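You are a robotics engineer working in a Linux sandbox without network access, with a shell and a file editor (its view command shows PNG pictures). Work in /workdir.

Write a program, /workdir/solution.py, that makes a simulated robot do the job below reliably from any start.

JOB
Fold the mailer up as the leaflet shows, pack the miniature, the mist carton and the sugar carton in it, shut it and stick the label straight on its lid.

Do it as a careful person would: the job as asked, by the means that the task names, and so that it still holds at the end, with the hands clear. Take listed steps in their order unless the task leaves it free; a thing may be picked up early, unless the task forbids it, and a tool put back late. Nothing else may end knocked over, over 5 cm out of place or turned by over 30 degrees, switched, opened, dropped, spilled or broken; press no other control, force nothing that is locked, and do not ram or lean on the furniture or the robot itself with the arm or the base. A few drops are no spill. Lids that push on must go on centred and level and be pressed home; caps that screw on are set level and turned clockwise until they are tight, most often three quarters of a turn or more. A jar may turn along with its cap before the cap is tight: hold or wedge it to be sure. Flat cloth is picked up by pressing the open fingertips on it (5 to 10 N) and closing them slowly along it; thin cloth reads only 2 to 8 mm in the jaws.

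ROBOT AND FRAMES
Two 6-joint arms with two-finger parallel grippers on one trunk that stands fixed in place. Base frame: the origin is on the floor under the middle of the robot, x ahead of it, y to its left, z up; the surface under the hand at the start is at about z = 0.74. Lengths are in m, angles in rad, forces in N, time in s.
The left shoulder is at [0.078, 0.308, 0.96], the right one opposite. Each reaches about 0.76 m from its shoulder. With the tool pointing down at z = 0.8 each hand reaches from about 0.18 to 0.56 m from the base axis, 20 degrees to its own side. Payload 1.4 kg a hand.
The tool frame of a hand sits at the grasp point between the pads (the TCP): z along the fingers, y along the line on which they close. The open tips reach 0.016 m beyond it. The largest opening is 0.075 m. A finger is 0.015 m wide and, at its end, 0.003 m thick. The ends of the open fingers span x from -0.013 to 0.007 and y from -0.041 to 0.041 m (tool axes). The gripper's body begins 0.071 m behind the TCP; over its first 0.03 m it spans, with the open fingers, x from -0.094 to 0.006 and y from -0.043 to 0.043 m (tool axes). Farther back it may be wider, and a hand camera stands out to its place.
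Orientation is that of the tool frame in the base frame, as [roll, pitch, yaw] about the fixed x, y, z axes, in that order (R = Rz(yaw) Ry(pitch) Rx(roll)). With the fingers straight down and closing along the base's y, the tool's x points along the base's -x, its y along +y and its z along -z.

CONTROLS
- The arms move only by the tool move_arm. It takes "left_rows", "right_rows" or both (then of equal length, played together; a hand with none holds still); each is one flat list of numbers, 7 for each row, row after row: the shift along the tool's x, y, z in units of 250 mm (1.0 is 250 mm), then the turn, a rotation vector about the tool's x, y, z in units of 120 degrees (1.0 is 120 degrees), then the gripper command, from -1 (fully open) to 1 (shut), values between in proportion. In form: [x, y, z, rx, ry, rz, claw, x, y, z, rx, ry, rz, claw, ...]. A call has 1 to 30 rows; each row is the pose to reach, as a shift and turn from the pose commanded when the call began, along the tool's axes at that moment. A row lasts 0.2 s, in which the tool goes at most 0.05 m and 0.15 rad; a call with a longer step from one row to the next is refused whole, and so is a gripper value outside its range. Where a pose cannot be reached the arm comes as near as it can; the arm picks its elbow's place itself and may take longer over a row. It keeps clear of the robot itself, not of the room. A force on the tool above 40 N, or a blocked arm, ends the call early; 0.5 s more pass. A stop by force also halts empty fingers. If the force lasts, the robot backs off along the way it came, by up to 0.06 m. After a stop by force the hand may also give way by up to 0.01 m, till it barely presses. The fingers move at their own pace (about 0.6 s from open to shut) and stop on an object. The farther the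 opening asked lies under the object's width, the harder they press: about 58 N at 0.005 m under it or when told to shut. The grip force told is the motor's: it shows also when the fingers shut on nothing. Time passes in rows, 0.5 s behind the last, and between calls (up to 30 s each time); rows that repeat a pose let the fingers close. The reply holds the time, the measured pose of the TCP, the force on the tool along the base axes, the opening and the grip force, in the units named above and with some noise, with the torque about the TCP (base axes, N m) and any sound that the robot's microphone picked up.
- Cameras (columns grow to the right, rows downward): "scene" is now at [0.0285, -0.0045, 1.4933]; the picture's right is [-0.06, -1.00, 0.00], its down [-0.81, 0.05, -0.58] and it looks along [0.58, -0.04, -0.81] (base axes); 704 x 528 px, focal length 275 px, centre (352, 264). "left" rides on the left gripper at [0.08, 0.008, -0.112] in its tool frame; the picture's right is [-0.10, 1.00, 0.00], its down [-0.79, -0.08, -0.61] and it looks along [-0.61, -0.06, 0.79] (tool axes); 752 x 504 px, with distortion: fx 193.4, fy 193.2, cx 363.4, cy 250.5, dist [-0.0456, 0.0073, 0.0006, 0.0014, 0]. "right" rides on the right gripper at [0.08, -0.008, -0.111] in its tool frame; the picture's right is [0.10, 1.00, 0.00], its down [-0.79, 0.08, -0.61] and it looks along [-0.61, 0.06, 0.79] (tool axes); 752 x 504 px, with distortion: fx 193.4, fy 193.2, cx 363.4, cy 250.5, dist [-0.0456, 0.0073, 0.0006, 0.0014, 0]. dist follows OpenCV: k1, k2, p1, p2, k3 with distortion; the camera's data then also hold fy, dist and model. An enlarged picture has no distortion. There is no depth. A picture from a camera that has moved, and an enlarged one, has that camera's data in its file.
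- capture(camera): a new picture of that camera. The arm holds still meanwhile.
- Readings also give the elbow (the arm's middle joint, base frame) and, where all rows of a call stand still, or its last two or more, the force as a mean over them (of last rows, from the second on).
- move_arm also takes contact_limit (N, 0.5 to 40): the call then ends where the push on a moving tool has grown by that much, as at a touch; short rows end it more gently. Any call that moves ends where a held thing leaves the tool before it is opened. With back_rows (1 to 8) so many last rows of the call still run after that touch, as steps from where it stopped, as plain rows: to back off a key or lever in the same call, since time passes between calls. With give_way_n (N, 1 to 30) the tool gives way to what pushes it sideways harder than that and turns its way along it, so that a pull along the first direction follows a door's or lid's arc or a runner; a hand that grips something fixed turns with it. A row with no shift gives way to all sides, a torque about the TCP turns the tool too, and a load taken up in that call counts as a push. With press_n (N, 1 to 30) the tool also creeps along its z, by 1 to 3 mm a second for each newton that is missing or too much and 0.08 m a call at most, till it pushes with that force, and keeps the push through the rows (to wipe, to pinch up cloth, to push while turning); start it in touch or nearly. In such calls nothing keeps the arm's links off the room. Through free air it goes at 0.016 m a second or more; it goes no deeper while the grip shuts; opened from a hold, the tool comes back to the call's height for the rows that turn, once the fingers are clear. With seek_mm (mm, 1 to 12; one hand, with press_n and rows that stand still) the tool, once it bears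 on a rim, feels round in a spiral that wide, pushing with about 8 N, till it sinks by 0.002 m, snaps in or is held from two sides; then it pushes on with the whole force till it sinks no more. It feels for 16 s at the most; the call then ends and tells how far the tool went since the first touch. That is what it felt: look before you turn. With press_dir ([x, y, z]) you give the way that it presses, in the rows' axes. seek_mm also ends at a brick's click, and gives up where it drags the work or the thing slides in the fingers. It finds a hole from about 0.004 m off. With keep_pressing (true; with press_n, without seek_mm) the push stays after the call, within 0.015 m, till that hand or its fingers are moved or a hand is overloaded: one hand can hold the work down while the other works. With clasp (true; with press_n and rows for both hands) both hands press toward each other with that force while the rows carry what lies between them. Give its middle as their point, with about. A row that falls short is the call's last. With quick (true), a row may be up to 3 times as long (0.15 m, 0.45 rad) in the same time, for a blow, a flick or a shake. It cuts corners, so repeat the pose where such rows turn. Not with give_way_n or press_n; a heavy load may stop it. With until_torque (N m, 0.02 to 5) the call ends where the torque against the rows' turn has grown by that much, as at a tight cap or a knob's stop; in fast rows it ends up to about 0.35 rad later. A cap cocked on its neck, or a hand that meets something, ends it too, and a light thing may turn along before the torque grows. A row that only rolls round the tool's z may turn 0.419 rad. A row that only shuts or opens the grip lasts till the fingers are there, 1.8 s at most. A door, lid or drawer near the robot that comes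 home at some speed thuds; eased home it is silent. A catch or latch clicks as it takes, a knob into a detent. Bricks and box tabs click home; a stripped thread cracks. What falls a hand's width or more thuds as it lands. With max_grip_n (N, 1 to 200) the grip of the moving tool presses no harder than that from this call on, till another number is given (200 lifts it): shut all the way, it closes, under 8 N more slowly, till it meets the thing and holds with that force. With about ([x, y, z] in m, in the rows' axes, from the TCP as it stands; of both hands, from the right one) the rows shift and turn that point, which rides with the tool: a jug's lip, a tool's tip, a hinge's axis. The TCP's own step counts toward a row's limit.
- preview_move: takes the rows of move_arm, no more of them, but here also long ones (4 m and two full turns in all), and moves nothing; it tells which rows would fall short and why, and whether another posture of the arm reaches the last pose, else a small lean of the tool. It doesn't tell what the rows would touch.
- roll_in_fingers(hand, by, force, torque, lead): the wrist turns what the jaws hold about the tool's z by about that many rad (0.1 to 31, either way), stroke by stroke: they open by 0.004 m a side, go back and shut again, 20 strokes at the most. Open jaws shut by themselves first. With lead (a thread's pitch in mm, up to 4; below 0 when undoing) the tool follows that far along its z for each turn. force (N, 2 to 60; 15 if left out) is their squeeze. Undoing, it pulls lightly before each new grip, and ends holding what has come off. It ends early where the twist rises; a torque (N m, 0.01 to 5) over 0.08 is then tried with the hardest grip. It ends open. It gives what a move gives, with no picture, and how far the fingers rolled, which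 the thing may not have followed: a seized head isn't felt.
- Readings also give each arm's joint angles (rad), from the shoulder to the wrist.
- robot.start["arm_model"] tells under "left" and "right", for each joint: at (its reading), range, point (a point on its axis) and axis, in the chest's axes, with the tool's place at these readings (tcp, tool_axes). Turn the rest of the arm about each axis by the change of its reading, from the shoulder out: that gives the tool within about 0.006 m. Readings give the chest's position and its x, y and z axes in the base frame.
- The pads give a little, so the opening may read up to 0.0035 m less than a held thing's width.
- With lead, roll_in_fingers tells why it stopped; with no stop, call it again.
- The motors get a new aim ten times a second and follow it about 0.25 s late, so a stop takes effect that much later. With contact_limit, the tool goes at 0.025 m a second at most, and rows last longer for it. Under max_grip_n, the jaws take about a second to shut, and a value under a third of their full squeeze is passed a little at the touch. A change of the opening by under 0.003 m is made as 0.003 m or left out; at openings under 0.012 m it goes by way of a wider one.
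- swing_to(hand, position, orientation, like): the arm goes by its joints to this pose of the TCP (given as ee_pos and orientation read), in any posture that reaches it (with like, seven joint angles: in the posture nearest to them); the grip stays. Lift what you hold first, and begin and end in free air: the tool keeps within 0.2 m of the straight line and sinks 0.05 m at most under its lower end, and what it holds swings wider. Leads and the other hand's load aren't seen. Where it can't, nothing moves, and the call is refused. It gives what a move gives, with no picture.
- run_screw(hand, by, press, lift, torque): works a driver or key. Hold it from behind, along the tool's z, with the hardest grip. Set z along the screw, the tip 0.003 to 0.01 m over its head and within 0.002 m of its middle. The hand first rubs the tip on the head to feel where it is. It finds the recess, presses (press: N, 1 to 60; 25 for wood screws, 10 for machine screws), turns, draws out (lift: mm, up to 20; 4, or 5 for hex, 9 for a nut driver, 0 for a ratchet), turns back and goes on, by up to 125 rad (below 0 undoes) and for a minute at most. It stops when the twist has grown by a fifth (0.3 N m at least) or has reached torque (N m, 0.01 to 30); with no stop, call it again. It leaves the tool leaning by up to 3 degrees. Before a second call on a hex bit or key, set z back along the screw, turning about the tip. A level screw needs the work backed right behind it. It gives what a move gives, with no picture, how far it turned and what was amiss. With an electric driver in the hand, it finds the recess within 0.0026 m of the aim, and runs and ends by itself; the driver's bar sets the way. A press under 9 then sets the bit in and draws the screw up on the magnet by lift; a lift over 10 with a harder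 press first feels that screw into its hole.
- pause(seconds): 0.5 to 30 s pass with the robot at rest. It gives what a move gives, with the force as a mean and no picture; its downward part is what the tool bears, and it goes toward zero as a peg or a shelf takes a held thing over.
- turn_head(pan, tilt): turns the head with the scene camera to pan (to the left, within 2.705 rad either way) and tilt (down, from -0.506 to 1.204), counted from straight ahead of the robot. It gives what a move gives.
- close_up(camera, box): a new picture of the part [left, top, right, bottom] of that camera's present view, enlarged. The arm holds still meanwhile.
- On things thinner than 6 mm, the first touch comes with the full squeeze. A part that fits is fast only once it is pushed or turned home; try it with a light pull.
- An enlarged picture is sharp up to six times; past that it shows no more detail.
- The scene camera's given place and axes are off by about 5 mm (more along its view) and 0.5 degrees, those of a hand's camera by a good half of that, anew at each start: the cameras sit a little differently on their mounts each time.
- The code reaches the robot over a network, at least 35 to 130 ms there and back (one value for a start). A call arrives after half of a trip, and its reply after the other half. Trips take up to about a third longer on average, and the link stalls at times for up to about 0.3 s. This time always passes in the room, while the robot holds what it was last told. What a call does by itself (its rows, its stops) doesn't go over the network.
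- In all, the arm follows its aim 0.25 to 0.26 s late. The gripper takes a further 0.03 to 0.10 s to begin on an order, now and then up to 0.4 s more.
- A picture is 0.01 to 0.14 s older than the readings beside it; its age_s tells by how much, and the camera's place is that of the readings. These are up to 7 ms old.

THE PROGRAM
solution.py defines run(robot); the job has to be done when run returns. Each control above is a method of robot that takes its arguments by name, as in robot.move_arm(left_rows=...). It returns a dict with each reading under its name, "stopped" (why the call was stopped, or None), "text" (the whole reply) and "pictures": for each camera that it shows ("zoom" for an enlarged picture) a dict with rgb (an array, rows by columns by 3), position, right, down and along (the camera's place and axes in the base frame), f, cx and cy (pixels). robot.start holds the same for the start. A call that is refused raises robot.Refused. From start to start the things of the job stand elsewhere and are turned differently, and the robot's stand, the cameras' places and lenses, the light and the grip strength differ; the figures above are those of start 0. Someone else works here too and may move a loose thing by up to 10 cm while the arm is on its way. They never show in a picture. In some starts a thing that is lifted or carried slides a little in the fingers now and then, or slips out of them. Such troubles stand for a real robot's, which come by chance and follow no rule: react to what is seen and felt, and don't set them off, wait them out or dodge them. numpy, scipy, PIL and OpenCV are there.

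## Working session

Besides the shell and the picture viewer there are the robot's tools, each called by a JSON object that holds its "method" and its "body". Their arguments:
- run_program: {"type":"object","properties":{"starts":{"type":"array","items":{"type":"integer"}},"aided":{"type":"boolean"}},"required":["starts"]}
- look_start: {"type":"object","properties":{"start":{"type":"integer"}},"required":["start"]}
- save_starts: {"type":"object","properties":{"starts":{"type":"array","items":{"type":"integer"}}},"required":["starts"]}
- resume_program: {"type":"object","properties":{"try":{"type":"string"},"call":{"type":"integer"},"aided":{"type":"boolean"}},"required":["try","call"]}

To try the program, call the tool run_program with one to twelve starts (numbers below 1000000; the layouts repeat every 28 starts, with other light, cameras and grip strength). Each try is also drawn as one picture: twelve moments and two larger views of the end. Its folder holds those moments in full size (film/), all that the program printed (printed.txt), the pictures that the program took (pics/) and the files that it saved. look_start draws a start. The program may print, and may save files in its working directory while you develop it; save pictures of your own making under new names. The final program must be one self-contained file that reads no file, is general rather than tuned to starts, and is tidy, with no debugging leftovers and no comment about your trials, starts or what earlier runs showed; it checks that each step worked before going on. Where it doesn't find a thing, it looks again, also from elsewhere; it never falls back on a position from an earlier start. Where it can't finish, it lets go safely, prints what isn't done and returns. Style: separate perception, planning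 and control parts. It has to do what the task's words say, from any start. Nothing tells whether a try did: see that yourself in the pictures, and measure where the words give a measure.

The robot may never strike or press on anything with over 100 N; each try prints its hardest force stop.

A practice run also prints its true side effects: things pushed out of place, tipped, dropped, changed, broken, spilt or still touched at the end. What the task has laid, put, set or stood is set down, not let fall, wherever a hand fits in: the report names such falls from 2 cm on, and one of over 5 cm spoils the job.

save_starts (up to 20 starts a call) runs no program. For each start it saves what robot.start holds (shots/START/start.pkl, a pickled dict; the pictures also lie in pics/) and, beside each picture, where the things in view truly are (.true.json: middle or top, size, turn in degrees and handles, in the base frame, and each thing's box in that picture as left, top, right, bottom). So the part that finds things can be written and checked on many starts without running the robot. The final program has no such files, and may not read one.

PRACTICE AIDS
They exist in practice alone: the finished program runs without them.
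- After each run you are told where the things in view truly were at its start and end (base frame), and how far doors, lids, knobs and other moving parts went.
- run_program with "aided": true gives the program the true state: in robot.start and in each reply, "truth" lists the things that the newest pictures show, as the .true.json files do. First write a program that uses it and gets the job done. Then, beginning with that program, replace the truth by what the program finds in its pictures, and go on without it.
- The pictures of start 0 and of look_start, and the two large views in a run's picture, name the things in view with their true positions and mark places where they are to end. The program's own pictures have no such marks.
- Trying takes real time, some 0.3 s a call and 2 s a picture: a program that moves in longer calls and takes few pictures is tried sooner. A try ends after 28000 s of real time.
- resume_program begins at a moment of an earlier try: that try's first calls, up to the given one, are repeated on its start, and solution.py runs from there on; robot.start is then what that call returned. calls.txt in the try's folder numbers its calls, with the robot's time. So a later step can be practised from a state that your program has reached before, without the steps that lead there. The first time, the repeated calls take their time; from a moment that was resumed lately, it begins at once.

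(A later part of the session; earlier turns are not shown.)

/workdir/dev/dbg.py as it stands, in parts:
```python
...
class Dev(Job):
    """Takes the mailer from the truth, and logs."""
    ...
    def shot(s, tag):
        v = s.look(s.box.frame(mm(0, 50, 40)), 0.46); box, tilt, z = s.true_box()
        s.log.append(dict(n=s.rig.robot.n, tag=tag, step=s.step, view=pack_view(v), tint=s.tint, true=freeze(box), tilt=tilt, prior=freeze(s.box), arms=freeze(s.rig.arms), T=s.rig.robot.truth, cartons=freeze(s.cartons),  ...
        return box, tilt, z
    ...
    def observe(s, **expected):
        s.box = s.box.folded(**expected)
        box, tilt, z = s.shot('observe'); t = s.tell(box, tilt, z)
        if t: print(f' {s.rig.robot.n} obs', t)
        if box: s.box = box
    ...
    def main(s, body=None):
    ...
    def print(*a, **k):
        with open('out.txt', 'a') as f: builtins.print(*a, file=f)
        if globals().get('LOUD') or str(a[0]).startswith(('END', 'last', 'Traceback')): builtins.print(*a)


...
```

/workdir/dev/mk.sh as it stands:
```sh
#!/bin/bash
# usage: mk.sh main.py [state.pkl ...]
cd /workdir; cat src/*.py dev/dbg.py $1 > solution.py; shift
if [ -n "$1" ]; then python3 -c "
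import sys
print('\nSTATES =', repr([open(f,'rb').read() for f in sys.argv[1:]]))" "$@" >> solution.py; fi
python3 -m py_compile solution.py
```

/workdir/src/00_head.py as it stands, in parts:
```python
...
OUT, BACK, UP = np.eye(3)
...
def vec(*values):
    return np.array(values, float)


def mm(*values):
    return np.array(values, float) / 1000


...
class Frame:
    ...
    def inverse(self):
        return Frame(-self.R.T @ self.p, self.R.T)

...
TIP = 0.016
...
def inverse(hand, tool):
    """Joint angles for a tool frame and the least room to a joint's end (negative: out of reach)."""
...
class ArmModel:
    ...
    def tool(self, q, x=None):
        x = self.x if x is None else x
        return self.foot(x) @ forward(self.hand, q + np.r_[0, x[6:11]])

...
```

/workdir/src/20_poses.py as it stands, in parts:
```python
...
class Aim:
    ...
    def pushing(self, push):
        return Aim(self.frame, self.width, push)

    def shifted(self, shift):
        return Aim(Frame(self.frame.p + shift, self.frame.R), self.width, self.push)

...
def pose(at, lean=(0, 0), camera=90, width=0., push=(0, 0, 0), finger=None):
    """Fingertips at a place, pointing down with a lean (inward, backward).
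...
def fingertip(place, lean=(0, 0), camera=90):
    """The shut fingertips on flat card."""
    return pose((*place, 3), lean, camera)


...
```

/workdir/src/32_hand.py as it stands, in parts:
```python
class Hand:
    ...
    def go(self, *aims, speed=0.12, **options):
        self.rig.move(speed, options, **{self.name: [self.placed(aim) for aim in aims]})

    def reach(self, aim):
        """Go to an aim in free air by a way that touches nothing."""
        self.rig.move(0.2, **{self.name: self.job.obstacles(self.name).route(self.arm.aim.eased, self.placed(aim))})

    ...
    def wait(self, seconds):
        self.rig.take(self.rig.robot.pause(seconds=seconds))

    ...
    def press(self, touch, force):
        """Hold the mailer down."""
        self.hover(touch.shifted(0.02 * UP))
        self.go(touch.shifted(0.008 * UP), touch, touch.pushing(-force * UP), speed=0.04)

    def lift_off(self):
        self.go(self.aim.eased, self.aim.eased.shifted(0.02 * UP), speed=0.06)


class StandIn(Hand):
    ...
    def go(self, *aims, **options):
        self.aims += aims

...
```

```bash
cd /workdir; cat src/22_plan.py dev/dbg.py dev/all.py dev/h1.py
```

```text
# ----------------------------------------------------------------------------------------------
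# Planning: routes for the hands, places for the mailer and the cartons
# ----------------------------------------------------------------------------------------------

PLATFORM = vec(0.15, 0.865)   # the front face and the top of what the arms stand on
PLACES = flat(*np.array(list(product(np.arange(0.34, 0.49, 0.0125), np.arange(-0.16, 0.17, 0.02), range(-130, -55, 10)))).T)


def parked(hand):
    return Aim(Frame([0.24, 0.52 * SIDE[hand], 1.0], DOWN), OPEN)


def platform_room(points):
    beyond = points[..., [0, 2]] - PLATFORM
    return (np.linalg.norm(np.maximum(beyond, 0), axis=-1) + np.minimum(beyond.max(-1), 0)).min(-1)


def ease(model, aim, frames, table):
    """How much room an arm has for an aim given in these frames: 1 is plenty, 0 is none."""
    hull = hand_hull(round(aim.width * 500))
    rooms = [model.solve(frames @ aim.frame)[1] / 0.15]
    if table:
        rooms.append((table.clearance((frames @ aim.frame)(hull)).min(-1) - 0.006) / 0.025)
    told = aim.frame
    if aim.push.any():
        usual = flat(0.41, 0., -90.) if frames.p.ndim > 1 else frames
        q = inverse(model.hand, usual @ aim.frame)[0]
        told = usual.inverse() @ forward(model.hand, q + levers(model.hand, q) @ usual.R @ aim.push / STIFFNESS)
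        rooms.append(model.solve(frames @ told)[1] / 0.1)
    rooms.append((platform_room((model.foot(model.x).inverse() @ frames @ told)(hull)) - 0.008) / 0.025)
    return np.minimum(np.min(rooms, 0), 1.)


def thinned(aims):
    """Those of the aims that differ enough from each other."""
    kept, marks = [], np.zeros((0, 12))
    for aim in aims:
        mark = np.r_[aim.frame(0.1 * np.eye(3)).ravel(), 0.003 * aim.push]
        if np.all(np.abs(marks - mark).max(1) > 0.012):
            kept, marks = kept + [aim], np.vstack([marks, mark])
    return kept


class Demands:
    """The room that a step takes: the hands' aims and the mailer's shape, in the mailer's frame."""

    def __init__(self, aims, shape, models, table):
        self.aims, self.shape, self.models, self.table = {hand: thinned(aims[hand]) for hand in HANDS}, shape, models, table
        self.corners = shape.corners
        low = [aim.frame(np.vstack(hand_pieces(round(aim.width * 500)))) for hand in HANDS for aim in self.aims[hand]]
        points = np.vstack([shape.points, *low])
        self.footprint = np.unique(np.round(points[points[:, 2] < 0.034] * (100, 100, 0)), axis=0) / 100
        self.costs = self.cost(PLACES)

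    def cost(self, frames):
        least = np.minimum(self.table.clearance(frames(self.corners)).min(1) / 0.02,
                           self.table.inside(frames(self.shape.outline('floor'))).min(1) / 0.025)
        least = np.minimum(least, 1.)
        for hand in HANDS:
            for aim in self.aims[hand]:
                left = least > -0.5
                if left.any():
                    least[left] = np.minimum(least[left], ease(self.models[hand], aim, frames[left], self.table))
        askew = ((frames.p[:, 0] - 0.41) / 0.15) ** 2 + (wrap(frames.yaw + 90) / 70) ** 2
        return 6 * (1 - np.maximum(least, -0.5)) ** 3 + 20 * (least < 0) + askew


def plan_places(here, demands):
    """A place for the mailer for each of the coming steps: with room to work, and few moves between them."""
    spots = Frame(np.vstack([PLACES.p, [here.p]]), np.concatenate([PLACES.R, [here.R]]))
    ahead = [np.zeros(len(spots.p))]
    for step in demands[::-1]:
        ahead.insert(0, np.r_[step.costs, step.cost(spots[-1:])] + np.minimum(ahead[0], ahead[0].min() + 1.2))
    places = [here]
    for costs in ahead[:-1]:
        way = np.linalg.norm(spots.p - places[-1].p, axis=1) + np.abs(wrap(spots.yaw - places[-1].yaw)) / 400
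        places.append(spots[np.argmin(costs + (way > 1e-6) + 2 * way)])
    return places[1:]


def slide_path(box, target, table):
    """Frames that take the mailer to a place, clear of what stands on the table and never far over its edge."""
    points = Mailer(Frame(), box.angles).points[::4]
    middle, turn = points.mean(0) * (1, 1, 0), wrap(target.yaw - box.frame.yaw)
    first, last = box.frame(middle), target(middle)
    share = np.linspace(0, 1, 4 + int(abs(turn) / 6 + np.linalg.norm(last - first) / 0.02))
    best = (-np.inf, None)
    for bow in [np.zeros(3), *lattice((-0.1, -0.12, 0), (0.1, 0.12, 0), 0.025)]:
        for angle in [turn] + [turn - 360 * np.sign(turn)] * int(abs(turn) > 120):
            x, y, _ = (first + share[:, None] * (last - first) + np.minimum(4 * np.minimum(share, 1 - share), 1)[:, None] * bow).T
            path = flat(x, y, box.frame.yaw + share * angle) @ Frame(-middle)
            room = np.minimum(table.clearance(path(points)).min(1), np.minimum(x - table.front, x - 0.25) - 0.04)
            score = np.mean(np.minimum(room, 0.015) + 3 * np.minimum(room, 0)) - 0.02 * np.linalg.norm(bow) - abs(angle) * 1e-5
            best = max(best, (score, path), key=lambda pair: pair[0])
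    return best[1]


def slide_grip(obstacles, touches, path):
    """An aim for each hand, in the mailer's frame, with which they can drag it farthest; and how far that is."""
    options, models = {hand: [] for hand in HANDS}, {hand: obstacles[hand].model for hand in HANDS}
    for hand in HANDS:
        table = obstacles[hand].table
        for aim in (touch.of(hand) for touch in touches):
            room = np.min([ease(models[hand], aim, path, table), ease(models[hand], aim.shifted(0.025 * UP), path, table),
                           table.inside(path(aim.tips[None]))[:, 0] / 0.04], 0)
            count = np.argmin(np.r_[room > 0.25, False])
            if count > 1 and obstacles[hand].clearance(aim.carried(path[0]).shifted(0.02 * UP)) > 0.011:
                options[hand].append((count + 0.45 * room[:count].min(), aim))

    def merit(pair):
        (a, left), (b, right) = pair
        return min(int(a), int(b)) + (a % 1 + b % 1) + 4 * min(np.linalg.norm(left.tips - right.tips), 0.3)

    for (a, left), (b, right) in sorted(product(*options.values()), key=merit, reverse=True):
        grip, count = {'left': left, 'right': right}, min(int(a), int(b))
        if np.linalg.norm(left.tips - right.tips) > 0.13:
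            bodies = ([np.vstack(models[hand].parts(models[hand].solve(path[k] @ aim.frame)[0], aim.width))
                       for hand, aim in grip.items()] for k in (0, count // 2, count - 1))
            if all(cKDTree(one).query(two, distance_upper_bound=0.1)[0].min() > 0.05 for one, two in bodies):
                return grip, count
    raise Trouble('the hands cannot get at the mailer to move it')


class Obstacles:
    """What one arm, with what it carries, has to keep clear of."""

    def __init__(self, model, table, points, other_arm, cargo=np.zeros((0, 3))):
        self.model, self.table, self.cargo = model, table, cargo
        self.things, self.other_arm = cKDTree(points), cKDTree(other_arm)

    def clearance(self, aim):
        q, room = self.model.solve(aim.frame)
        body = np.vstack([*self.model.parts(q, aim.width)[1:], aim.frame(self.cargo)])
        return min(self.things.query(body, distance_upper_bound=0.03)[0].min() - 0.002, self.table.clearance(body).min(),
                   self.other_arm.query(body, distance_upper_bound=0.06)[0].min() - 0.02, body[:, 2].min() - TABLE,
                   platform_room(body) - 0.005, 20 * room)

    def raised(self, aim, way, height):
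        """The straight way out of an aim till the fingertips are that high, as far as the arm reaches."""
        line = [aim]
        for distance in steps(0, max(0., TABLE + height - aim.tips[2]) / max(way[2], 0.5), 0.025):
            if self.model.solve(aim.shifted(distance * way).frame)[1] < 0.04:
                break
            line.append(aim.shifted(distance * way))
        return line

    def swing(self, first, last):
        """The way between two aims on which the joints turn evenly."""
        a, b = (self.model.solve(aim.frame)[0] for aim in (first, last))
        return [Aim(self.model.tool(a + s * (b - a)), first.width + s * (last.width - first.width))
                for s in steps(0, 1, 0.085 / max(np.abs(b - a).max(), 0.085))]

    def route(self, start, target):
        """Aims that lead from one to another without a touch."""
        ends = [(aim.tips, self.clearance(aim)) for aim in (start, target)]

        def spare(aim):
            return self.clearance(aim) - min(0.022, *(room + 0.25 * np.linalg.norm(aim.tips - tips) - 0.004 for tips, room in ends))

        best = (-0.014, None)
        detours = [[]] + [[Aim(Frame([x, y * SIDE[self.model.hand], z], DOWN), start.width)]
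                          for x, y, z in ((0.3, 0.3, 0.93), (0.27, 0.2, 0.97), (0.24, 0.5, 0.97))]
        for detour, height, upright in product(detours, (0, 0.05, 0.09, 0.13, 0.18, 0.24), (True, False)):
            out, into = (self.raised(aim, UP if upright else -aim.frame.R[:, 2], height) for aim in (start, target))
            stops = [out[-1], *detour, into[-1]]
            path = out[1:] + sum(map(self.swing, stops, stops[1:]), []) + into[-2::-1]
            worst = 0.
            for aim in path:
                worst = min(worst, spare(aim))
                if worst <= best[0]:
                    break
            if worst == 0:
                return path
            best = max(best, (worst, path), key=lambda pair: pair[0])
        if best[1] is None:
            if globals().get('WHY'): WHY(self, start, target)  # DEV
            raise Trouble(f'the {self.model.hand} hand finds no free way')
        return best[1]


def jaw_room(size):
    return min(75., 1000 * size[1] + 24)


def choose_grasp(obstacles, carton, leans=(0, 10, 20, 30, 38)):
    """The carton's frame, turned the way the hand takes it, and the hand's lean; or None."""
    best = (0., None)
    for lean, flip in product(leans, (0, 180)):
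        frame = carton.frame @ Frame(R=rz(flip))
        aims = [round_carton(carton.size, lean, jaw_room(carton.size), up) for up in (0, 45)]
        room = min(ease(obstacles.model, aim, frame, obstacles.table) for aim in aims)
        if room > 0.2:
            room = min(room, 0.6, obstacles.clearance(aims[0].carried(frame)) / 0.006)
            best = max(best, (room - lean / 300, (frame, lean)), key=lambda pair: pair[0])
    return best[1]


def free_spot(obstacles, carton, lean, busy):
    """Where a carton, held with that lean, can be set down away from the busy part of the table; or None."""
    table, model = obstacles.table, obstacles.model
    spots = flat(*np.array(list(product(np.arange(0.2, 0.6, 0.015), np.arange(0.1, 0.66, 0.015), range(0, 360, 30)))).T)
    outline = lattice(carton.size * (-0.5, -0.5, 0), carton.size * (0.5, 0.5, 0), 0.025)
    spots = spots[np.minimum(table.inside(spots(outline)) - 0.008, table.clearance(spots(outline)) - 0.02).min(1) > 0]
    for aim in (round_carton(carton.size, angle, jaw_room(carton.size), up) for angle in {0, lean} for up in (0, 45)):
        spots = spots[ease(model, aim, spots, table) > 0.35]
    apart = cKDTree(busy[:, :2]).query(spots(outline)[..., :2], distance_upper_bound=0.045)[0].min(1)
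    way = np.linalg.norm(spots.p - carton.frame.p, axis=1) + np.abs(wrap(spots.yaw - carton.frame.yaw)) / 2000
    for k in np.argsort(0.04 * way - np.minimum(apart, 0.04))[:40]:
        if apart[k] > 0.02 and obstacles.clearance(round_carton(carton.size, lean, jaw_room(carton.size)).carried(spots[k])) > 0.004:
            return spots[k]
    return None


import pickle, time, traceback
np.set_printoptions(precision=4, suppress=True, linewidth=170)
TRUE_NAME = {'front wall': 'front', 'back wall': 'back', 'lid': 'lid', 'tuck flap': 'flap'}
for _s, _w in (('L', 'left'), ('R', 'right')):
    TRUE_NAME.update({f'{_w} front ear': 'front ear' + _s, f'{_w} back ear': 'back ear' + _s, f'{_w} outer wall': 'outer' + _s, f'{_w} wall top': 'top' + _s,
                      f'{_w} inner wall': 'inner' + _s, f'{_w} lid wing': 'wing' + _s})
SHORT = {n: {'front': 'F', 'back': 'B', 'lid': 'Lid', 'flap': 'Fl'}.get(n) or ''.join(w[0] for w in n[:-1].split()) + n[-1] for n in PANELS}


class Spy:
    """Counts calls and keeps the truth."""
    def __init__(self, robot):
        self.r = robot; self.start = robot.start; self.Refused = robot.Refused; self.n = 0; self.truth = {}
    def __getattr__(self, name):
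        def call(**kw):
            rep = getattr(self.r, name)(**kw); self.n += 1
            if rep.get('stopped'): print(f'#{self.n} STOP', rep['stopped'][:110])
            heard = rep.get('text', '').partition('heard')[2].split('\n')[0]
            if heard and not globals().get('Fake'): print(f'#{self.n} heard{heard[:60]}')
            if rep.get('truth'): self.truth = {t['name'].replace('mailer ', ''): t for t in rep['truth']}
            return rep
        return call


def freeze(o):
    if isinstance(o, dict): return {k: freeze(v) for k, v in o.items()}
    if isinstance(o, (list, tuple)): return type(o)(freeze(v) for v in o)
    if type(o).__name__ in ('Frame', 'Aim', 'Arm', 'ArmModel', 'Mailer', 'Block', 'Table'): return {'__c': type(o).__name__, **freeze(o.__dict__)}
    return o
def thaw(o):
    if isinstance(o, dict):
        d = {k: thaw(v) for k, v in o.items() if k != '__c'}
        if '__c' in o: x = object.__new__(globals()[o['__c']]); x.__dict__.update(d); return x
        return d
    if isinstance(o, (list, tuple)): return type(o)(thaw(v) for v in o)
    return o
def pack_view(v):
    return dict(png=cv2.imencode('.png', v.rgb)[1].tobytes(), position=v.frame.p, right=v.frame.R[:, 0], down=v.frame.R[:, 1], along=v.frame.R[:, 2], f=v.f[0], fy=v.f[1], cx=v.centre[0], cy=v.centre[1], dist=v.dist)


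class Dev(Job):
    """Takes the mailer from the truth, and logs."""
    first, last, tries, verbose, C, step = 0, 99, 1, True, None, -1
    def __init__(s, robot):
        spy = Spy(robot); s.log = []; s.shown = {}; s.sticky = {}
        st = min(map(pickle.loads, STATES), key=lambda st: abs(st['reply']['t'] - robot.start['t']) + 100 * np.abs(vec(*st['reply']['left_ee_pos']) - robot.start['left_ee_pos']).sum()) if 'STATES' in globals() else None
        if st: spy.n, spy.start = st['n'], st['reply']
        Job.__init__(s, spy)
        if st:
            s.rig.__dict__.update(thaw(st['rig'])); s.__dict__.update(thaw(st['job'])); s.hands = [Hand(s, h) for h in HANDS]; s.first = s.step; s.rig.look()
        s.L, s.R = s.hands
    def keep(s):
        st = dict(n=s.rig.robot.n, reply={k: v for k, v in s.rig.reply.items() if k not in ('pictures', 'truth')},
                  rig=freeze({k: v for k, v in s.rig.__dict__.items() if k not in ('robot', 'reply', 'overview')}),
                  job=freeze({k: v for k, v in s.__dict__.items() if k not in ('rig', 'hands', 'L', 'R', 'log', 'demands', 'first', 'last', 'tries', 'verbose')}))
        pickle.dump(st, open(f'state{s.rig.robot.n}.pkl', 'wb'))
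    def true_box(s):
        T = s.rig.robot.truth; m = T.get('mailer')
        if m is None: return None, 0, 0
        F = flat(*m['centre'][:2], m['yaw'])
        if s.C is None: s.C = s.box.frame @ F.inverse()
        s.sticky.update({TRUE_NAME[k]: t['now'] for k, t in T.items() if 'now' in t})
        return Mailer(s.C @ F, s.sticky), m['tilt'], m['centre'][2] - 0.7415
    def shot(s, tag):
        v = s.look(s.box.frame(mm(0, 50, 40)), 0.46); box, tilt, z = s.true_box()
        s.log.append(dict(n=s.rig.robot.n, tag=tag, step=s.step, view=pack_view(v), tint=s.tint, true=freeze(box), tilt=tilt, prior=freeze(s.box), arms=freeze(s.rig.arms), T=s.rig.robot.truth, cartons=freeze(s.cartons), C=freeze(s.C)))
        return box, tilt, z
    def tell(s, box, tilt, z):
        if box is None: return 'no truth'
        d = s.box.frame.inverse() @ box.frame; out = ''
        for n, a in box.angles.items():
            if abs(a - s.shown.get(n, 0)) > 2.5: out += f'{SHORT[n]}={a:.0f} '; s.shown[n] = a
        if np.abs(d.p).max() > 0.0025 or abs(d.yaw) > 1.5 or tilt > 1: out += f'|{d.p[0] * 1000:.0f},{d.p[1] * 1000:.0f},{d.yaw:.0f}' + (f' t{tilt}' if tilt > 1 else '')
        return out
    def now(s, hand):
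        a = hand.arm; r = lambda v: ','.join(f'{x:.0f}' for x in v); B = s.box.frame.R.T; m = vec(SIDE[hand.name] * -1, 1, 1)
        return f"{hand.name[0].upper()}(e {r(-m * (B @ a.lag) * 1000)} L {r(m * (B @ a.load))} w{a.width * 1000:.0f})"
    def note(s, tag, *hands):
        if tag is None: return
        if not hands: print(f'#{s.rig.robot.n}', tag)
        elif s.verbose: print(f' {s.rig.robot.n + 1}', tag, *(s.now(h) for h in hands), s.tell(*s.shot(tag)))
    def observe(s, **expected):
        s.box = s.box.folded(**expected)
        box, tilt, z = s.shot('observe'); t = s.tell(box, tilt, z)
        if t: print(f' {s.rig.robot.n} obs', t)
        if box: s.box = box
    def begin(s, k):
        s.step = k
        if k > s.last: raise Trouble('enough')
        s.keep(); print(f'== {k} {STEPS[k].name} state{s.rig.robot.n} t={s.rig.reply["t"]:.0f}')
    def end(s, k): pass
    def main(s, body=None):
        try:
            if s.box is None: s.survey(); s.observe()
            (body or s.work)()
        except Trouble as e: print('END:', e)
        except Exception: print(traceback.format_exc())
        s.keep(); print('last state', s.rig.robot.n, 't', s.rig.reply['t'])
        pickle.dump(s.log, open('log.pkl', 'wb'))


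def WHY(o, *aims):
    for a in aims:
        q, room = o.model.solve(a.frame); body = np.vstack([*o.model.parts(q, a.width)[1:], a.frame(o.cargo)])
        print('   why', a.tips, 'q', q.round(2), 'room %.2f things %.3f table %.3f other %.3f z %.3f plat %.3f' % (room, o.things.query(body)[0].min(), o.table.clearance(body).min(), o.other_arm.query(body)[0].min(), body[:, 2].min() - TABLE, platform_room(body)))


if 'sys' not in globals():
    import builtins
    def print(*a, **k):
        with open('out.txt', 'a') as f: builtins.print(*a, file=f)
        if globals().get('LOUD') or str(a[0]).startswith(('END', 'last', 'Traceback')): builtins.print(*a)


def _park(self, park=Hand.park):
    if self.job.verbose and self.job.step >= 0 and np.linalg.norm(self.arm.aim.tips - self.job.box.frame.p) < 0.3:
        t = self.job.tell(*self.job.shot('park'))
        if t: print(f' {self.rig.robot.n} park', t)
    park(self)
Hand.park = _park

def run(robot):
    Dev(robot).main()

LOUD = True
def run(robot):
    j = Dev(robot); L, R = j.L, j.R
    def body():
        j.observe()
        for f, speed, lean, cam, w in ((8,.06,(0,0),90,0), (8,.15,(0,0),90,0), (14,.06,(0,0),90,0), (8,.06,(25,0),90,0), (8,.06,(0,0),90,60), (8,.06,(40,0),0,0), (8,.06,(0,30),90,0)):
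          for s in (1, -1):
            t = pose((65, -10, 3), lean, cam, w)
            try:
                R.reach(t.shifted(0.015 * UP)); R.go(t, t.pushing(-f * UP), speed=0.04); a = j.now(R); p = R.arm.tool(vec(0, 0, TIP))
                push = f * (0.38 * s * OUT - UP)
                R.go(t.pushing(push), t.shifted(mm(60 * s, 0, 0)).pushing(push), speed=speed); d = j.box.frame.R.T @ (R.arm.tool(vec(0, 0, TIP)) - p) * 1000
                print((f, speed, lean, cam, w), a, j.now(R), d.round(), j.tell(*j.shot('x')))
            except Trouble as e: print(e)
            R.lift_off(); j.box = j.shot('x')[0]
    j.main(body)
```

```bash
cd /workdir; cat src/00_head.py src/05_model.py; cat dev/off.py
```

```text
"""Fold a roll-end mailer, pack three cartons in it, shut it and label it."""
import re
from functools import lru_cache, partial
from itertools import product

import cv2
import numpy as np
from scipy.ndimage import binary_fill_holes, grey_closing, grey_erosion, map_coordinates
from scipy.optimize import least_squares, minimize
from scipy.spatial import ConvexHull, cKDTree
from scipy.spatial.transform import Rotation

# ----------------------------------------------------------------------------------------------
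# Geometry
# ----------------------------------------------------------------------------------------------

HANDS = ('left', 'right')
SIDE = {'left': 1., 'right': -1.}
TABLE, CARD = 0.74, 0.003
OUT, BACK, UP = np.eye(3)


class Trouble(Exception):
    """A step could not be done."""


def vec(*values):
    return np.array(values, float)


def mm(*values):
    return np.array(values, float) / 1000


def unit(v):
    return np.asarray(v, float) / np.linalg.norm(v)


def sin(degrees):
    return np.sin(np.radians(degrees))


def cos(degrees):
    return np.cos(np.radians(degrees))


def rotv(v):
    return cv2.Rodrigues(np.asarray(v, float))[0]


def logv(R):
    return Rotation.from_matrix(R).as_rotvec()


def rx(degrees):
    return rotv([np.radians(degrees), 0, 0])


def ry(degrees):
    return rotv([0, np.radians(degrees), 0])


def rz(degrees):
    return rotv([0, 0, np.radians(degrees)])


def wrap(degrees, period=360.):
    return (degrees + period / 2) % period - period / 2


class Frame:
    """A rigid placement, or a row of them; calling it carries points from its own axes into its parent's."""

    def __init__(self, p=(0, 0, 0), R=None):
        self.p = np.array(p, float)
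        self.R = np.eye(3) if R is None else np.array(R, float)

    def __call__(self, points):
        return np.asarray(points, float) @ np.swapaxes(self.R, -1, -2) + (self.p if self.p.ndim == 1 else self.p[:, None])

    def __matmul__(self, other):
        return Frame(self.p + (self.R @ other.p[..., None])[..., 0], self.R @ other.R)

    def __getitem__(self, index):
        return Frame(self.p[index], self.R[index])

    def inverse(self):
        return Frame(-self.R.T @ self.p, self.R.T)

    def nudged(self, x):
        """Shifted by x[:3] and turned about its own origin by x[3:6], in the parent's axes."""
        return Frame(self.p + x[:3], rotv(x[3:6]) @ self.R)

    @property
    def yaw(self):
        return np.degrees(np.arctan2(self.R[..., 1, 0], self.R[..., 0, 0]))


def flat(x, y, yaw, z=TABLE):
    """A level frame, or a row of them."""
    x, y, yaw, z = np.broadcast_arrays(x, y, yaw, z)
    return Frame(np.stack([x, y, z], -1), Rotation.from_rotvec(np.radians(yaw)[..., None] * UP).as_matrix())


# The right half of the blank's outline in its own frame: x to the right, y toward the lid.
HALF = np.array([
    (0, -102), (5.5, -103.5), (9.5, -107.5), (11, -113), (90.5, -113), (90.5, -111.5), (107, -110.5), (132, -95.3),
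    (132, -48), (160.5, -48), (160.5, -44.3), (231.5, -41), (231.5, 41), (160.5, 44.3), (160.5, 48), (132, 48),
    (132, 95.3), (107, 110.5), (90.5, 111.5), (90.5, 114.5), (83, 114.5), (83, 116), (92, 117), (102, 120.3),
    (112, 126), (122, 133.8), (131, 142.5), (139.7, 153.5), (139.7, 176.5), (82.7, 196.5), (82.7, 203.5),
    (78, 203.5), (78, 241), (76, 250), (71, 258), (63, 263), (54, 265), (0, 265)]) / 1000
OUTLINE = np.vstack([HALF, HALF[-2:0:-1] * [-1, 1]])


def along_outline(polygon, step, shortest=0.006):
    """Points on the sides of a counter-clockwise polygon and the outward normals there."""
    points, normals = [], []
    for a, b in zip(polygon, np.roll(polygon, -1, 0)):
        length = np.linalg.norm(b - a)
        if length >= shortest:
            n = max(1, int(length / step))
            points += [[*(a + (b - a) * (k + .5) / n), 0] for k in range(n)]
            normals += [[(b - a)[1] / length, (a - b)[0] / length, 0]] * n
    return np.array(points), np.array(normals)


# ----------------------------------------------------------------------------------------------
# Arm kinematics
# ----------------------------------------------------------------------------------------------

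Q_LO = vec(-2.583, -1.536, 0.035, -1.536, 0.035, -2.059)
Q_HI = vec(3.019, 2.059, 3.054, 1.536, 3.107, 2.059)
UPPER_ARM, FOREARM, FOREARM_BEND, WRIST = 0.264, 0.2522, 0.2402, 0.0738
WRIST_TO_TCP = vec(0.044, 0., 0.1667)
TIP = 0.016
OPEN = 0.075
DOWN = np.diag([-1., 1., -1.])
STIFFNESS = vec(80., 80., 80., 10., 10., 10.)   # N m / rad
BALL = np.r_[np.eye(3), -np.eye(3), list(product((-0.577, 0.577), repeat=3))]


def shoulder(hand):
    return vec(0.06, 0.3 * SIDE[hand], 0.96)


def chain(hand, q):
    """The tool's frame, and a point on and the direction of each joint's axis."""
    s = SIDE[hand]
    A = rotv([0, 0, -s * q[0]])

    def link(length, angle):
        return length * (A[:, 0] * np.sin(angle) + A[:, 2] * np.cos(angle))

    pitch = q[1] + q[2] + q[3]
    p1 = shoulder(hand) + 0.02 * A[:, 0]
    p2 = p1 + link(UPPER_ARM, q[1])
    p3 = p2 + link(FOREARM, q[1] + q[2] - FOREARM_BEND)
    p4 = p3 + link(WRIST, pitch)
    B = A @ rotv([0, pitch, 0])
    R = B @ rotv([-s * (q[4] - np.pi / 2), 0, 0]) @ rotv([0, 0, -s * q[5]])
    points = np.array([shoulder(hand), p1, p2, p3, p4, p4])
    axes = np.array([-s * A[:, 2], A[:, 1], A[:, 1], A[:, 1], -s * B[:, 0], -s * R[:, 2]])
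    return Frame(p4 + R @ WRIST_TO_TCP, R), points, axes


def forward(hand, q):
    return chain(hand, q)[0]


def joint_room(q):
    return np.minimum(q - Q_LO, Q_HI - q).min(-1)


def inverse(hand, tool):
    """Joint angles for a tool frame and the least room to a joint's end (negative: out of reach)."""
    s = SIDE[hand]
    x, y, z = (tool.p - tool.R @ WRIST_TO_TCP - shoulder(hand)).T
    yaw = np.arctan2(y, x)
    rows = tool.R.T.swapaxes(0, 1)
    ahead, aside = np.cos(yaw) * rows[0] + np.sin(yaw) * rows[1], np.cos(yaw) * rows[1] - np.sin(yaw) * rows[0]
    pitch = np.arctan2(ahead[2], rows[2][2]) % (2 * np.pi)
    r, z = np.hypot(x, y) - 0.02 - WRIST * np.sin(pitch), z - WRIST * np.cos(pitch)
    c = (r * r + z * z - UPPER_ARM ** 2 - FOREARM ** 2) / (2 * UPPER_ARM * FOREARM)
    bend = np.arccos(np.clip(c, -1, 1))
    lift = np.arctan2(r, z) - np.arctan2(FOREARM * np.sin(bend), UPPER_ARM + FOREARM * np.cos(bend))
    elbow = bend + FOREARM_BEND
    q = vec(-s * yaw, lift, elbow, pitch - lift - elbow, np.pi / 2 + s * np.arcsin(np.clip(aside[2], -1, 1)),
            -s * np.arctan2(aside[0], aside[1])).T
    return q, np.minimum(joint_room(q), (UPPER_ARM + FOREARM - np.hypot(r, z)) / 0.15)


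def levers(hand, q):
    """How the fingertips move with each joint."""
    tool, points, axes = chain(hand, q)
    return np.cross(axes, tool(vec(0, 0, TIP)) - points)


class ArmModel:
    """Where the tool and its camera truly are, given the joint angles."""

    # Standard deviations of: the arm's foot (shift, turn), five joint zeros, the camera's mount (shift, turn).
    SPREAD = vec(.012, .012, .006, .02, .02, .02, .02, .02, .04, .04, .05, .002, .002, .002, .004, .004, .004)

    def __init__(self, hand):
        self.hand = hand
        self.x = np.zeros(len(self.SPREAD))

    def foot(self, x):
        origin = shoulder(self.hand)
        return Frame(origin).nudged(x) @ Frame(-origin)

    def tool(self, q, x=None):
        x = self.x if x is None else x
        return self.foot(x) @ forward(self.hand, q + np.r_[0, x[6:11]])

    def camera(self, q, mount, x=None):
        x = self.x if x is None else x
        return self.tool(q, x) @ mount.nudged(x[11:])

    def solve(self, tool):
        q, room = inverse(self.hand, self.foot(self.x).inverse() @ tool)
        q = q - np.r_[0, self.x[6:11]]
        return q, np.minimum(room, joint_room(q))

    def parts(self, q, width):
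        """The arm's links and the pieces of its hand, each as points round a convex body."""
        tool, joints, axes = chain(self.hand, q + np.r_[0, self.x[6:11]])
        ends = [*joints[1:5], joints[4] + SIDE[self.hand] * 0.085 * axes[4]]
        links = [(np.linspace(a, b, 8)[:, None] + radius * BALL).reshape(-1, 3)
                 for a, b, radius in zip(ends, ends[1:], (0.04, 0.033, 0.03, 0.03))]
        foot = self.foot(self.x)
        return [foot(link) for link in links] + [foot(tool(piece)) for piece in hand_pieces(round(width * 500))]


# ----------------------------------------------------------------------------------------------
# The mailer and the hands as shapes
# ----------------------------------------------------------------------------------------------

def mirrored(half):
    return half + [(-x, y) for x, y in half[::-1]]


def panel_table():
    """Each panel's parent, a point of its crease, the way it runs from there, and its outline (mm, lying flat)."""
    table = {
        'floor': (None, (0, 0), (0, 1), mirrored([(93.3, -46.5), (93.3, 46.5)])),
        'front': ('floor', (0, -46.5), (0, -1),
                  mirrored([(3, -102.3), (9, -106.5), (11, -113), (90.5, -113), (90.5, -46.5)])),
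        'back': ('floor', (0, 46.5), (0, 1), mirrored([(90.5, 46.5), (90.5, 113.5)])),
        'lid': ('back', (0, 113.5), (0, 1), mirrored([(82.7, 113.5), (82.7, 203.4)])),
        'flap': ('lid', (0, 203.4), (0, 1), mirrored([(78, 203.4), (78, 241), (76, 250), (71, 258), (63, 263), (54, 265)]))}
    ear = [(90, 50), (128, 50), (132, 54), (132, 95.3), (107, 110.5), (90, 111.5)]
    for side, s in (('L', -1), ('R', 1)):
        for name, parent, crease, outline in (
                ('front ear', 'front', 90, [(x, -y) for x, y in ear[::-1]]),
                ('back ear', 'back', 90, ear),
                ('outer', 'floor', 93.3, [(93.3, -48), (160.4, -48), (160.4, 48), (93.3, 48)]),
                ('top', 'outer' + side, 160.4, [(160.4, -44.3), (167.3, -44.2), (167.3, 44.2), (160.4, 44.3)]),
                ('inner', 'top' + side, 167.3, [(167.3, -44.2), (231.5, -41), (231.5, 41), (167.3, 44.2)]),
                ('wing', 'lid', 82.4, [(82.4, 116), (92, 117), (102, 120.3), (112, 126), (122, 133.8), (131, 142.5),
                                       (139.7, 153.5), (139.7, 176.5), (82.4, 196.5)])):
            table[name + side] = (parent, (s * crease, 0), (s, 0), [(s * x, y) for x, y in outline[::s]])
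    return {name: (parent, mm(*crease, 1.5), vec(*way, 0), np.array([(x, y, 1.5) for x, y in outline]) / 1000)
            for name, (parent, crease, way, outline) in table.items()}


def lattice(low, high, step):
    axes = [np.linspace(a, b, max(2, int(np.ceil((b - a) / step)) + 1) if b > a else 1) for a, b in zip(low, high)]
    return np.stack(np.meshgrid(*axes), -1).reshape(-1, 3)


def filled(polygon, step):
    """Points all over a level polygon."""
    border = np.float32(1000 * polygon[:, :2])
    inside = [p for p in lattice(polygon.min(0), polygon.max(0), step)
              if cv2.pointPolygonTest(border, (1000 * p[0], 1000 * p[1]), True) > -0.1]
    return np.vstack([polygon, inside])


PANELS = panel_table()
PANEL_POINTS = {name: filled(panel[3], 0.009) for name, panel in PANELS.items()}


class Mailer:
    """The floor's frame on the table and how far each crease is folded (degrees)."""

    def __init__(self, frame, angles=None):
        self.frame, self.angles = frame, {name: 0. for name in PANELS if name != 'floor'}
        self.angles.update(angles or {})

    def folded(self, **angles):
        return Mailer(self.frame, {**self.angles, **angles})

    def place(self, name):
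        """What carries a panel from the flat blank's axes to where it is."""
        parent, crease, way, _ = PANELS[name]
        if parent is None:
            return self.frame
        turn = rotv(np.radians(self.angles[name]) * np.cross(way, [0, 0, 1]))
        return self.place(parent) @ Frame(crease - turn @ crease, turn)

    def outline(self, name):
        return self.place(name)(PANELS[name][3])

    @property
    def corners(self):
        return np.vstack([self.outline(name) for name in PANELS])

    @property
    def points(self):
        return np.vstack([self.place(name)(points) for name, points in PANEL_POINTS.items()])


CARTONS = {'miniature': mm(98, 48, 20), 'mist carton': mm(98, 30, 17), 'sugar carton': mm(70, 50, 16)}
LABEL, FEEDER = mm(48, 66, 0), mm(120, 118, 75)


class Block:
    """A box that stands level; its frame lies in the middle of its foot."""

    def __init__(self, frame, size):
        self.frame, self.size = frame, np.array(size, float)

    @property
    def corners(self):
        return self.frame(lattice((-0.5, -0.5, 0), (0.5, 0.5, 1), 1) * self.size)

    @property
    def points(self):
        return self.frame(lattice(self.size * (-0.5, -0.5, 0), self.size * (0.5, 0.5, 1), 0.009))

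    def distance(self, points):
        """How far points are from it; negative inside."""
        beyond = np.abs(self.frame.inverse()(points) - self.size * (0, 0, 0.5)) - self.size / 2
        beyond[..., 2] = points[..., 2] - self.frame.p[2] - self.size[2]
        return np.linalg.norm(np.maximum(beyond, 0), axis=-1) + np.minimum(beyond.max(-1), 0)


def feeder_under(label):
    return Block(label @ Frame(vec(0, 0.05, -FEEDER[2])), FEEDER)


class Table:
    """The table's front and left edges, and what stands on it: the feeder, and the leaflet or the wall behind."""

    ACROSS = np.arange(-0.75, 0.75, 0.005)

    def __init__(self, front, left, far, feeder):
        self.front, self.left, self.feeder = front, left, feeder
        far = np.where(self.ACROSS < left - 0.02, far, np.interp(left - 0.02, self.ACROSS, far))
        self.far = grey_erosion(far, structure=-3 * np.abs(np.arange(-0.1, 0.101, 0.005)))

    def inside(self, points):
        """How far points lie inside the edges."""
        return np.minimum(points[..., 0] - self.front, self.left - points[..., 1])

    def clearance(self, points):
        """How far points are from what stands on the table."""
        behind = np.interp(points[..., 1], self.ACROSS, self.far) + 0.15 * (points[..., 2] - TABLE) - points[..., 0]
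        return np.minimum(behind, self.feeder.distance(points))


# Height over the fingertip, the finger's two edges (tool x) and its thickness there, in mm.
FINGER = np.array([(0, -6, 4, 2.5), (4, -11, 6, 3), (16, -22, 6, 4.5), (28, -34, 6, 6), (48, -58, 6, 14), (60, -78, 6, 19),
                   (68, -98, 6, 22), (86, -98, 6, 22)]) / 1000


@lru_cache(maxsize=None)
def hand_pieces(half_opening):
    """Points on the fingers, the body, the motor, the camera and its stalk in the tool's frame (opening in mm)."""
    finger = []
    for up in np.r_[0:0.03:0.005, 0.03:0.087:0.008]:
        a, b, thick = (np.interp(up, FINGER[:, 0], FINGER[:, k]) for k in (1, 2, 3))
        finger += [(x, half_opening / 1000 + t, TIP - up) for x in np.linspace(a, b, 2 + int((b - a) / 0.014)) for t in (0, thick)]
    motor = [(-0.044 + 0.03 * cos(a), 0.03 * sin(a), z) for a in range(0, 360, 45) for z in np.arange(-0.2, -0.095, 0.02)]
    return [np.array(finger), finger * vec(1, -1, 1), lattice(mm(-94, -43, -100), mm(6, 43, -71), 0.018), np.array(motor),
            lattice(mm(62, -26, -140), mm(104, 26, -100), 0.02), lattice(mm(-15, -8, -140), mm(75, 8, -125), 0.02)]


@lru_cache(maxsize=None)
def hand_hull(half_opening):
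    points = np.vstack(hand_pieces(half_opening))
    return points[ConvexHull(points).vertices]
import sys,os,glob,json,time
for f in sorted(glob.glob('/workdir/src/*.py'))+['/workdir/dev/dbg.py']: exec(compile(open(f).read(),f,'exec'))
sys.path.insert(0,'/workdir/dev')
from mont import mont
def lastrun(): return sorted(glob.glob('/workdir/runs/*'))[-1]
def bgr(v): return cv2.cvtColor(v.rgb,cv2.COLOR_RGB2BGR)
def loadview(png):
    j=json.load(open(png[:-4]+'.json')); j['rgb']=cv2.cvtColor(cv2.imread(png),cv2.COLOR_BGR2RGB); return View(j)
def truth(i):
    T={}
    for c in ['scene','right','left']:
        for t in json.load(open(f'/workdir/shots/{i}/pics/000_{c}.true.json'))['things']: T[t['name']]=t
    return T
def dots(im,uv,col=(0,0,255),r=1):
    for u in np.atleast_2d(uv):
        if np.abs(u).max()<3000: cv2.circle(im,tuple(np.round(u*8).astype(int)),r*8,col,-1,cv2.LINE_AA,3)
def survey(s):
    D=pickle.load(open(f'/workdir/runs/062_start{s}/survey.pkl','rb')); D['v']={k:View(p) for k,p in D['pics'].items()}
    E=Frame(*D['eye'])
    for k,v in D['v'].items():
        if v.dist is None: v.frame=E@v.frame
    D['B']=Frame(*D['blank']); return D
SV=(0,4,6,11,13,15,16)
def unpack_view(d): return View({**d,'rgb':cv2.imdecode(np.frombuffer(d['png'],np.uint8),1)})
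def log(run): return pickle.load(open(glob.glob(f'/workdir/runs/{run}*/log.pkl')[0],'rb'))
```

```bash
cd /workdir; cat > dev/h2.py <<'E'

LOUD = True
def run(robot):
    j = Dev(robot); L, R = j.L, j.R
    def body():
        j.observe()
        def rel():
            b = j.shot('x')[0]; p = R.arm.tool(vec(0, 0, TIP))
            return f"on card {(b.frame.inverse()(p) * 1000).round(1)} world {(j.box.frame.inverse()(p) * 1000).round(1)} load {(j.box.frame.R.T @ R.arm.load).round(1)}"
        t = pose((20, 30, 3), (0, 0), 90, 0); f = 12
        R.reach(t.shifted(0.015 * UP)); R.go(t, t.pushing(-f * UP), speed=0.04); print('pressed', rel())
        R.go(t.pushing(f * (0.25 * OUT - UP)), speed=0.06); print('side', rel()); R.wait(4); print('waited', rel())
        push = f * (0.38 * OUT - UP)
        R.go(t.pushing(push)); print('full', rel())
        x = 0
        for d, sp in ((20, .02), (20, .06), (40, .06)):
            x += d; R.go(t.shifted(mm(x, 0, 0)).pushing(push), speed=sp); print(x, sp, rel())
        R.wait(4); print('waited', rel())
        push = f * (-0.38 * OUT - UP)
        R.go(t.shifted(mm(x, 0, 0)).pushing(push)); print('back', rel())
        for d, sp in ((40, .015), (40, .15)):
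            x -= d; R.go(t.shifted(mm(x, 0, 0)).pushing(push), speed=sp); print(x, sp, rel())
        R.lift_off(); j.observe()
        L.press(fingertip((-20, 0), (20, 0)), 35)
        t = pose((120, 0, 3), (20, 0), 90, 0); f = 6
        R.reach(t.shifted(0.015 * UP)); R.go(t, t.pushing(-f * UP), speed=0.04); print('pressed', rel())
        for k in (2, 3, 4, 5, 6, 7): R.go(t.pushing(k * OUT - f * UP), speed=0.06); print(k, rel())
    j.main(body)
E
dev/mk.sh dev/h2.py runs/063_start13/state253.pkl; ls runs | tail -5
```

```text
063_start13
063_start4
064_start13
065_start13
066_start13
```

{"method": "resume_program", "body": {"try": "063_start13", "call": 253, "aided": true}}

```text
start 13: the program ran to its end; ended at 366 s after 39 calls; force stops 0; side effects: none; picture: runs/067_start13/film.png
truly, at the start (base frame, m): mailer middle [0.528, -0.081, 0.741], turned 136.0 degrees; miniature middle [0.613, 0.236, 0.75], turned -25.0 degrees; mailer inside top [0.525, -0.084, 0.743], turned 136.0 degrees; mist carton middle [0.6, 0.396, 0.748], turned 134.0 degrees; sugar carton middle [0.415, 0.289, 0.748], turned -25.0 degrees; label middle [0.441, -0.363, 0.815], turned -94.0 degrees; mailer right lid wing middle [0.341, -0.119, 0.741], turned to 0.0 degrees (shut 90.0, open 0.0); mailer right back ear middle [0.394, -0.06, 0.741], turned to 0.0 degrees (shut 90.0, open 0.0); mailer lid middle [0.417, -0.194, 0.741], turned to -0.0 degrees (shut 90.0, open 0.0); mailer tuck flap middle [0.364, -0.247, 0.741], turned to -0.0 degrees (shut 90.0, open 0.0); mailer right inner wall middle [0.385, 0.059, 0.741], turned to -0.0 degrees (shut 90.0, open 0.0); mailer back wall middle [0.471, -0.138, 0.741], turned to -0.0 degrees (shut 90.0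, open 0.0); mailer right outer wall middle [0.437, 0.008, 0.741], turned to -0.0 degrees (shut 90.0, open 0.0); mailer right wall top middle [0.411, 0.034, 0.741], turned to -0.0 degrees (shut 90.0, open 0.0); mailer left lid wing middle [0.493, -0.268, 0.741], turned to 0.0 degrees (shut 90.0, open 0.0); mailer right front ear middle [0.504, 0.052, 0.741], turned to -0.0 degrees (shut 90.0, open 0.0)
truly, at the end (base frame, m): mailer middle [0.422, -0.015, 0.742], turned -92.0 degrees; miniature middle [0.478, 0.465, 0.75], turned -29.0 degrees; mailer inside top [0.426, -0.015, 0.743], turned -92.0 degrees; mist carton middle [0.6, 0.396, 0.748], turned 134.0 degrees; sugar carton middle [0.421, 0.363, 0.748], turned 1.0 degrees; label middle [0.441, -0.364, 0.815], turned -94.0 degrees; mailer back wall middle [0.502, -0.018, 0.742], turned to 0.0 degrees (shut 90.0, open 0.0); mailer right back ear middle [0.496, -0.128, 0.742], turned to 0.1 degrees (shut 90.0, open 0.0); mailer front wall middle [0.342, -0.012, 0.742], turned to 0.0 degrees (shut 90.0, open 0.0); mailer right outer wall middle [0.417, -0.142, 0.742], turned to 0.0 degrees (shut 90.0, open 0.0); mailer lid middle [0.58, -0.021, 0.742], turned to -0.0 degrees (shut 90.0, open 0.0); mailer left back ear middle [0.504, 0.092, 0.742], turned to 0.1 degrees (shut 90.0, open 0.0); mailer right front ear middle [0.339, -0.122, 0.742], turned to 0.0 degrees (shut 90.0, open 0.0); mailer left outer wall middle [0.427, 0.112, 0.742], turned to 0.0 degrees (shut 90.0, open 0.0); mailer right wall top middle [0.416, -0.179, 0.742], turned to -0.0 degrees (shut 90.0, open 0.0); mailer right lid wing middle [0.575, -0.127, 0.742], turned to 0.2 degrees (shut 90.0, open 0.0)
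truly, parts that move: mailer right lid wing turns from 90 (shut) to 0 (open) degrees: 0 at the start, 0 to 0.2 on the way, 0.2 at the end; mailer right back ear turns from 90 (shut) to 0 (open) degrees: 0 at the start, 0 to 0.1 on the way, 0.1 at the end; mailer lid turns from 90 (shut) to 0 (open) degrees: -0 at the start, -0 to -0 on the way, -0 at the end; mailer tuck flap turns from 90 (shut) to 0 (open) degrees: -0 at the start, -0 to -0 on the way, -0 at the end; mailer right inner wall turns from 90 (shut) to 0 (open) degrees: -0 at the start, -0 to -0 on the way, 0 at the end; mailer back wall turns from 90 (shut) to 0 (open) degrees: -0 at the start, -0 to -0 on the way, 0 at the end; mailer right outer wall turns from 90 (shut) to 0 (open) degrees: -0 at the start, -0 to -0 on the way, 0 at the end; mailer right wall top turns from 90 (shut) to 0 (open) degrees: -0 at the start, -0 to -0 on the way, -0 at the end
pressed on card [20.4 28.5  0.5] world [20.4 28.5  0.5] load [ -0.3  -0.7 -13.3]
side on card [23.8 29.7  0.4] world [23.8 29.7  0.4] load [  2.3  -0.8 -14.2]
waited on card [23.7 29.7  0.4] world [23.7 29.7  0.4] load [  2.3  -0.8 -14.2]
full on card [24.4 29.4  0.5] world [24.4 29.4  0.5] load [  3.6  -0.7 -14.9]
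20 0.02 on card [24.5 28.5  0.6] world [37.4 30.1  0.6] load [  4.8   0.4 -10.1]
40 0.06 on card [27.1 29.3  0.5] world [56.  31.8  0.5] load [  4.8   0.5 -10.4]
80 0.06 on card [37.7 30.1  1.1] world [97.1 33.9  1.1] load [ 4.9 -0.  -9.3]
waited on card [37.8 29.9  1. ] world [97.2 33.7  1. ] load [ 4.9  0.  -9.4]
back on card [31.1 29.4  1.4] world [90.5 33.1  1.4] load [-3.3  0.2 -8.8]
40 0.015 on card [29.5 30.9  0.9] world [60.9 33.1  0.9] load [ -4.9  -0.9 -13. ]
0 0.15 on card [21.  31.2  0.8] world [25.3 33.9  0.8] load [ -5.6  -1.  -13.6]
 291 obs |5,2,1
END: left hand would fall short: row 19, 20, 21 (row 19: the arm would meet the other arm; short by 0.03 m and 0.035 rad; no clear posture reaches the last pose from here; it does with the tool turned by [-0.524, 0.035, 0.017] rad about the base axes)
last state 292 t 365.5
```

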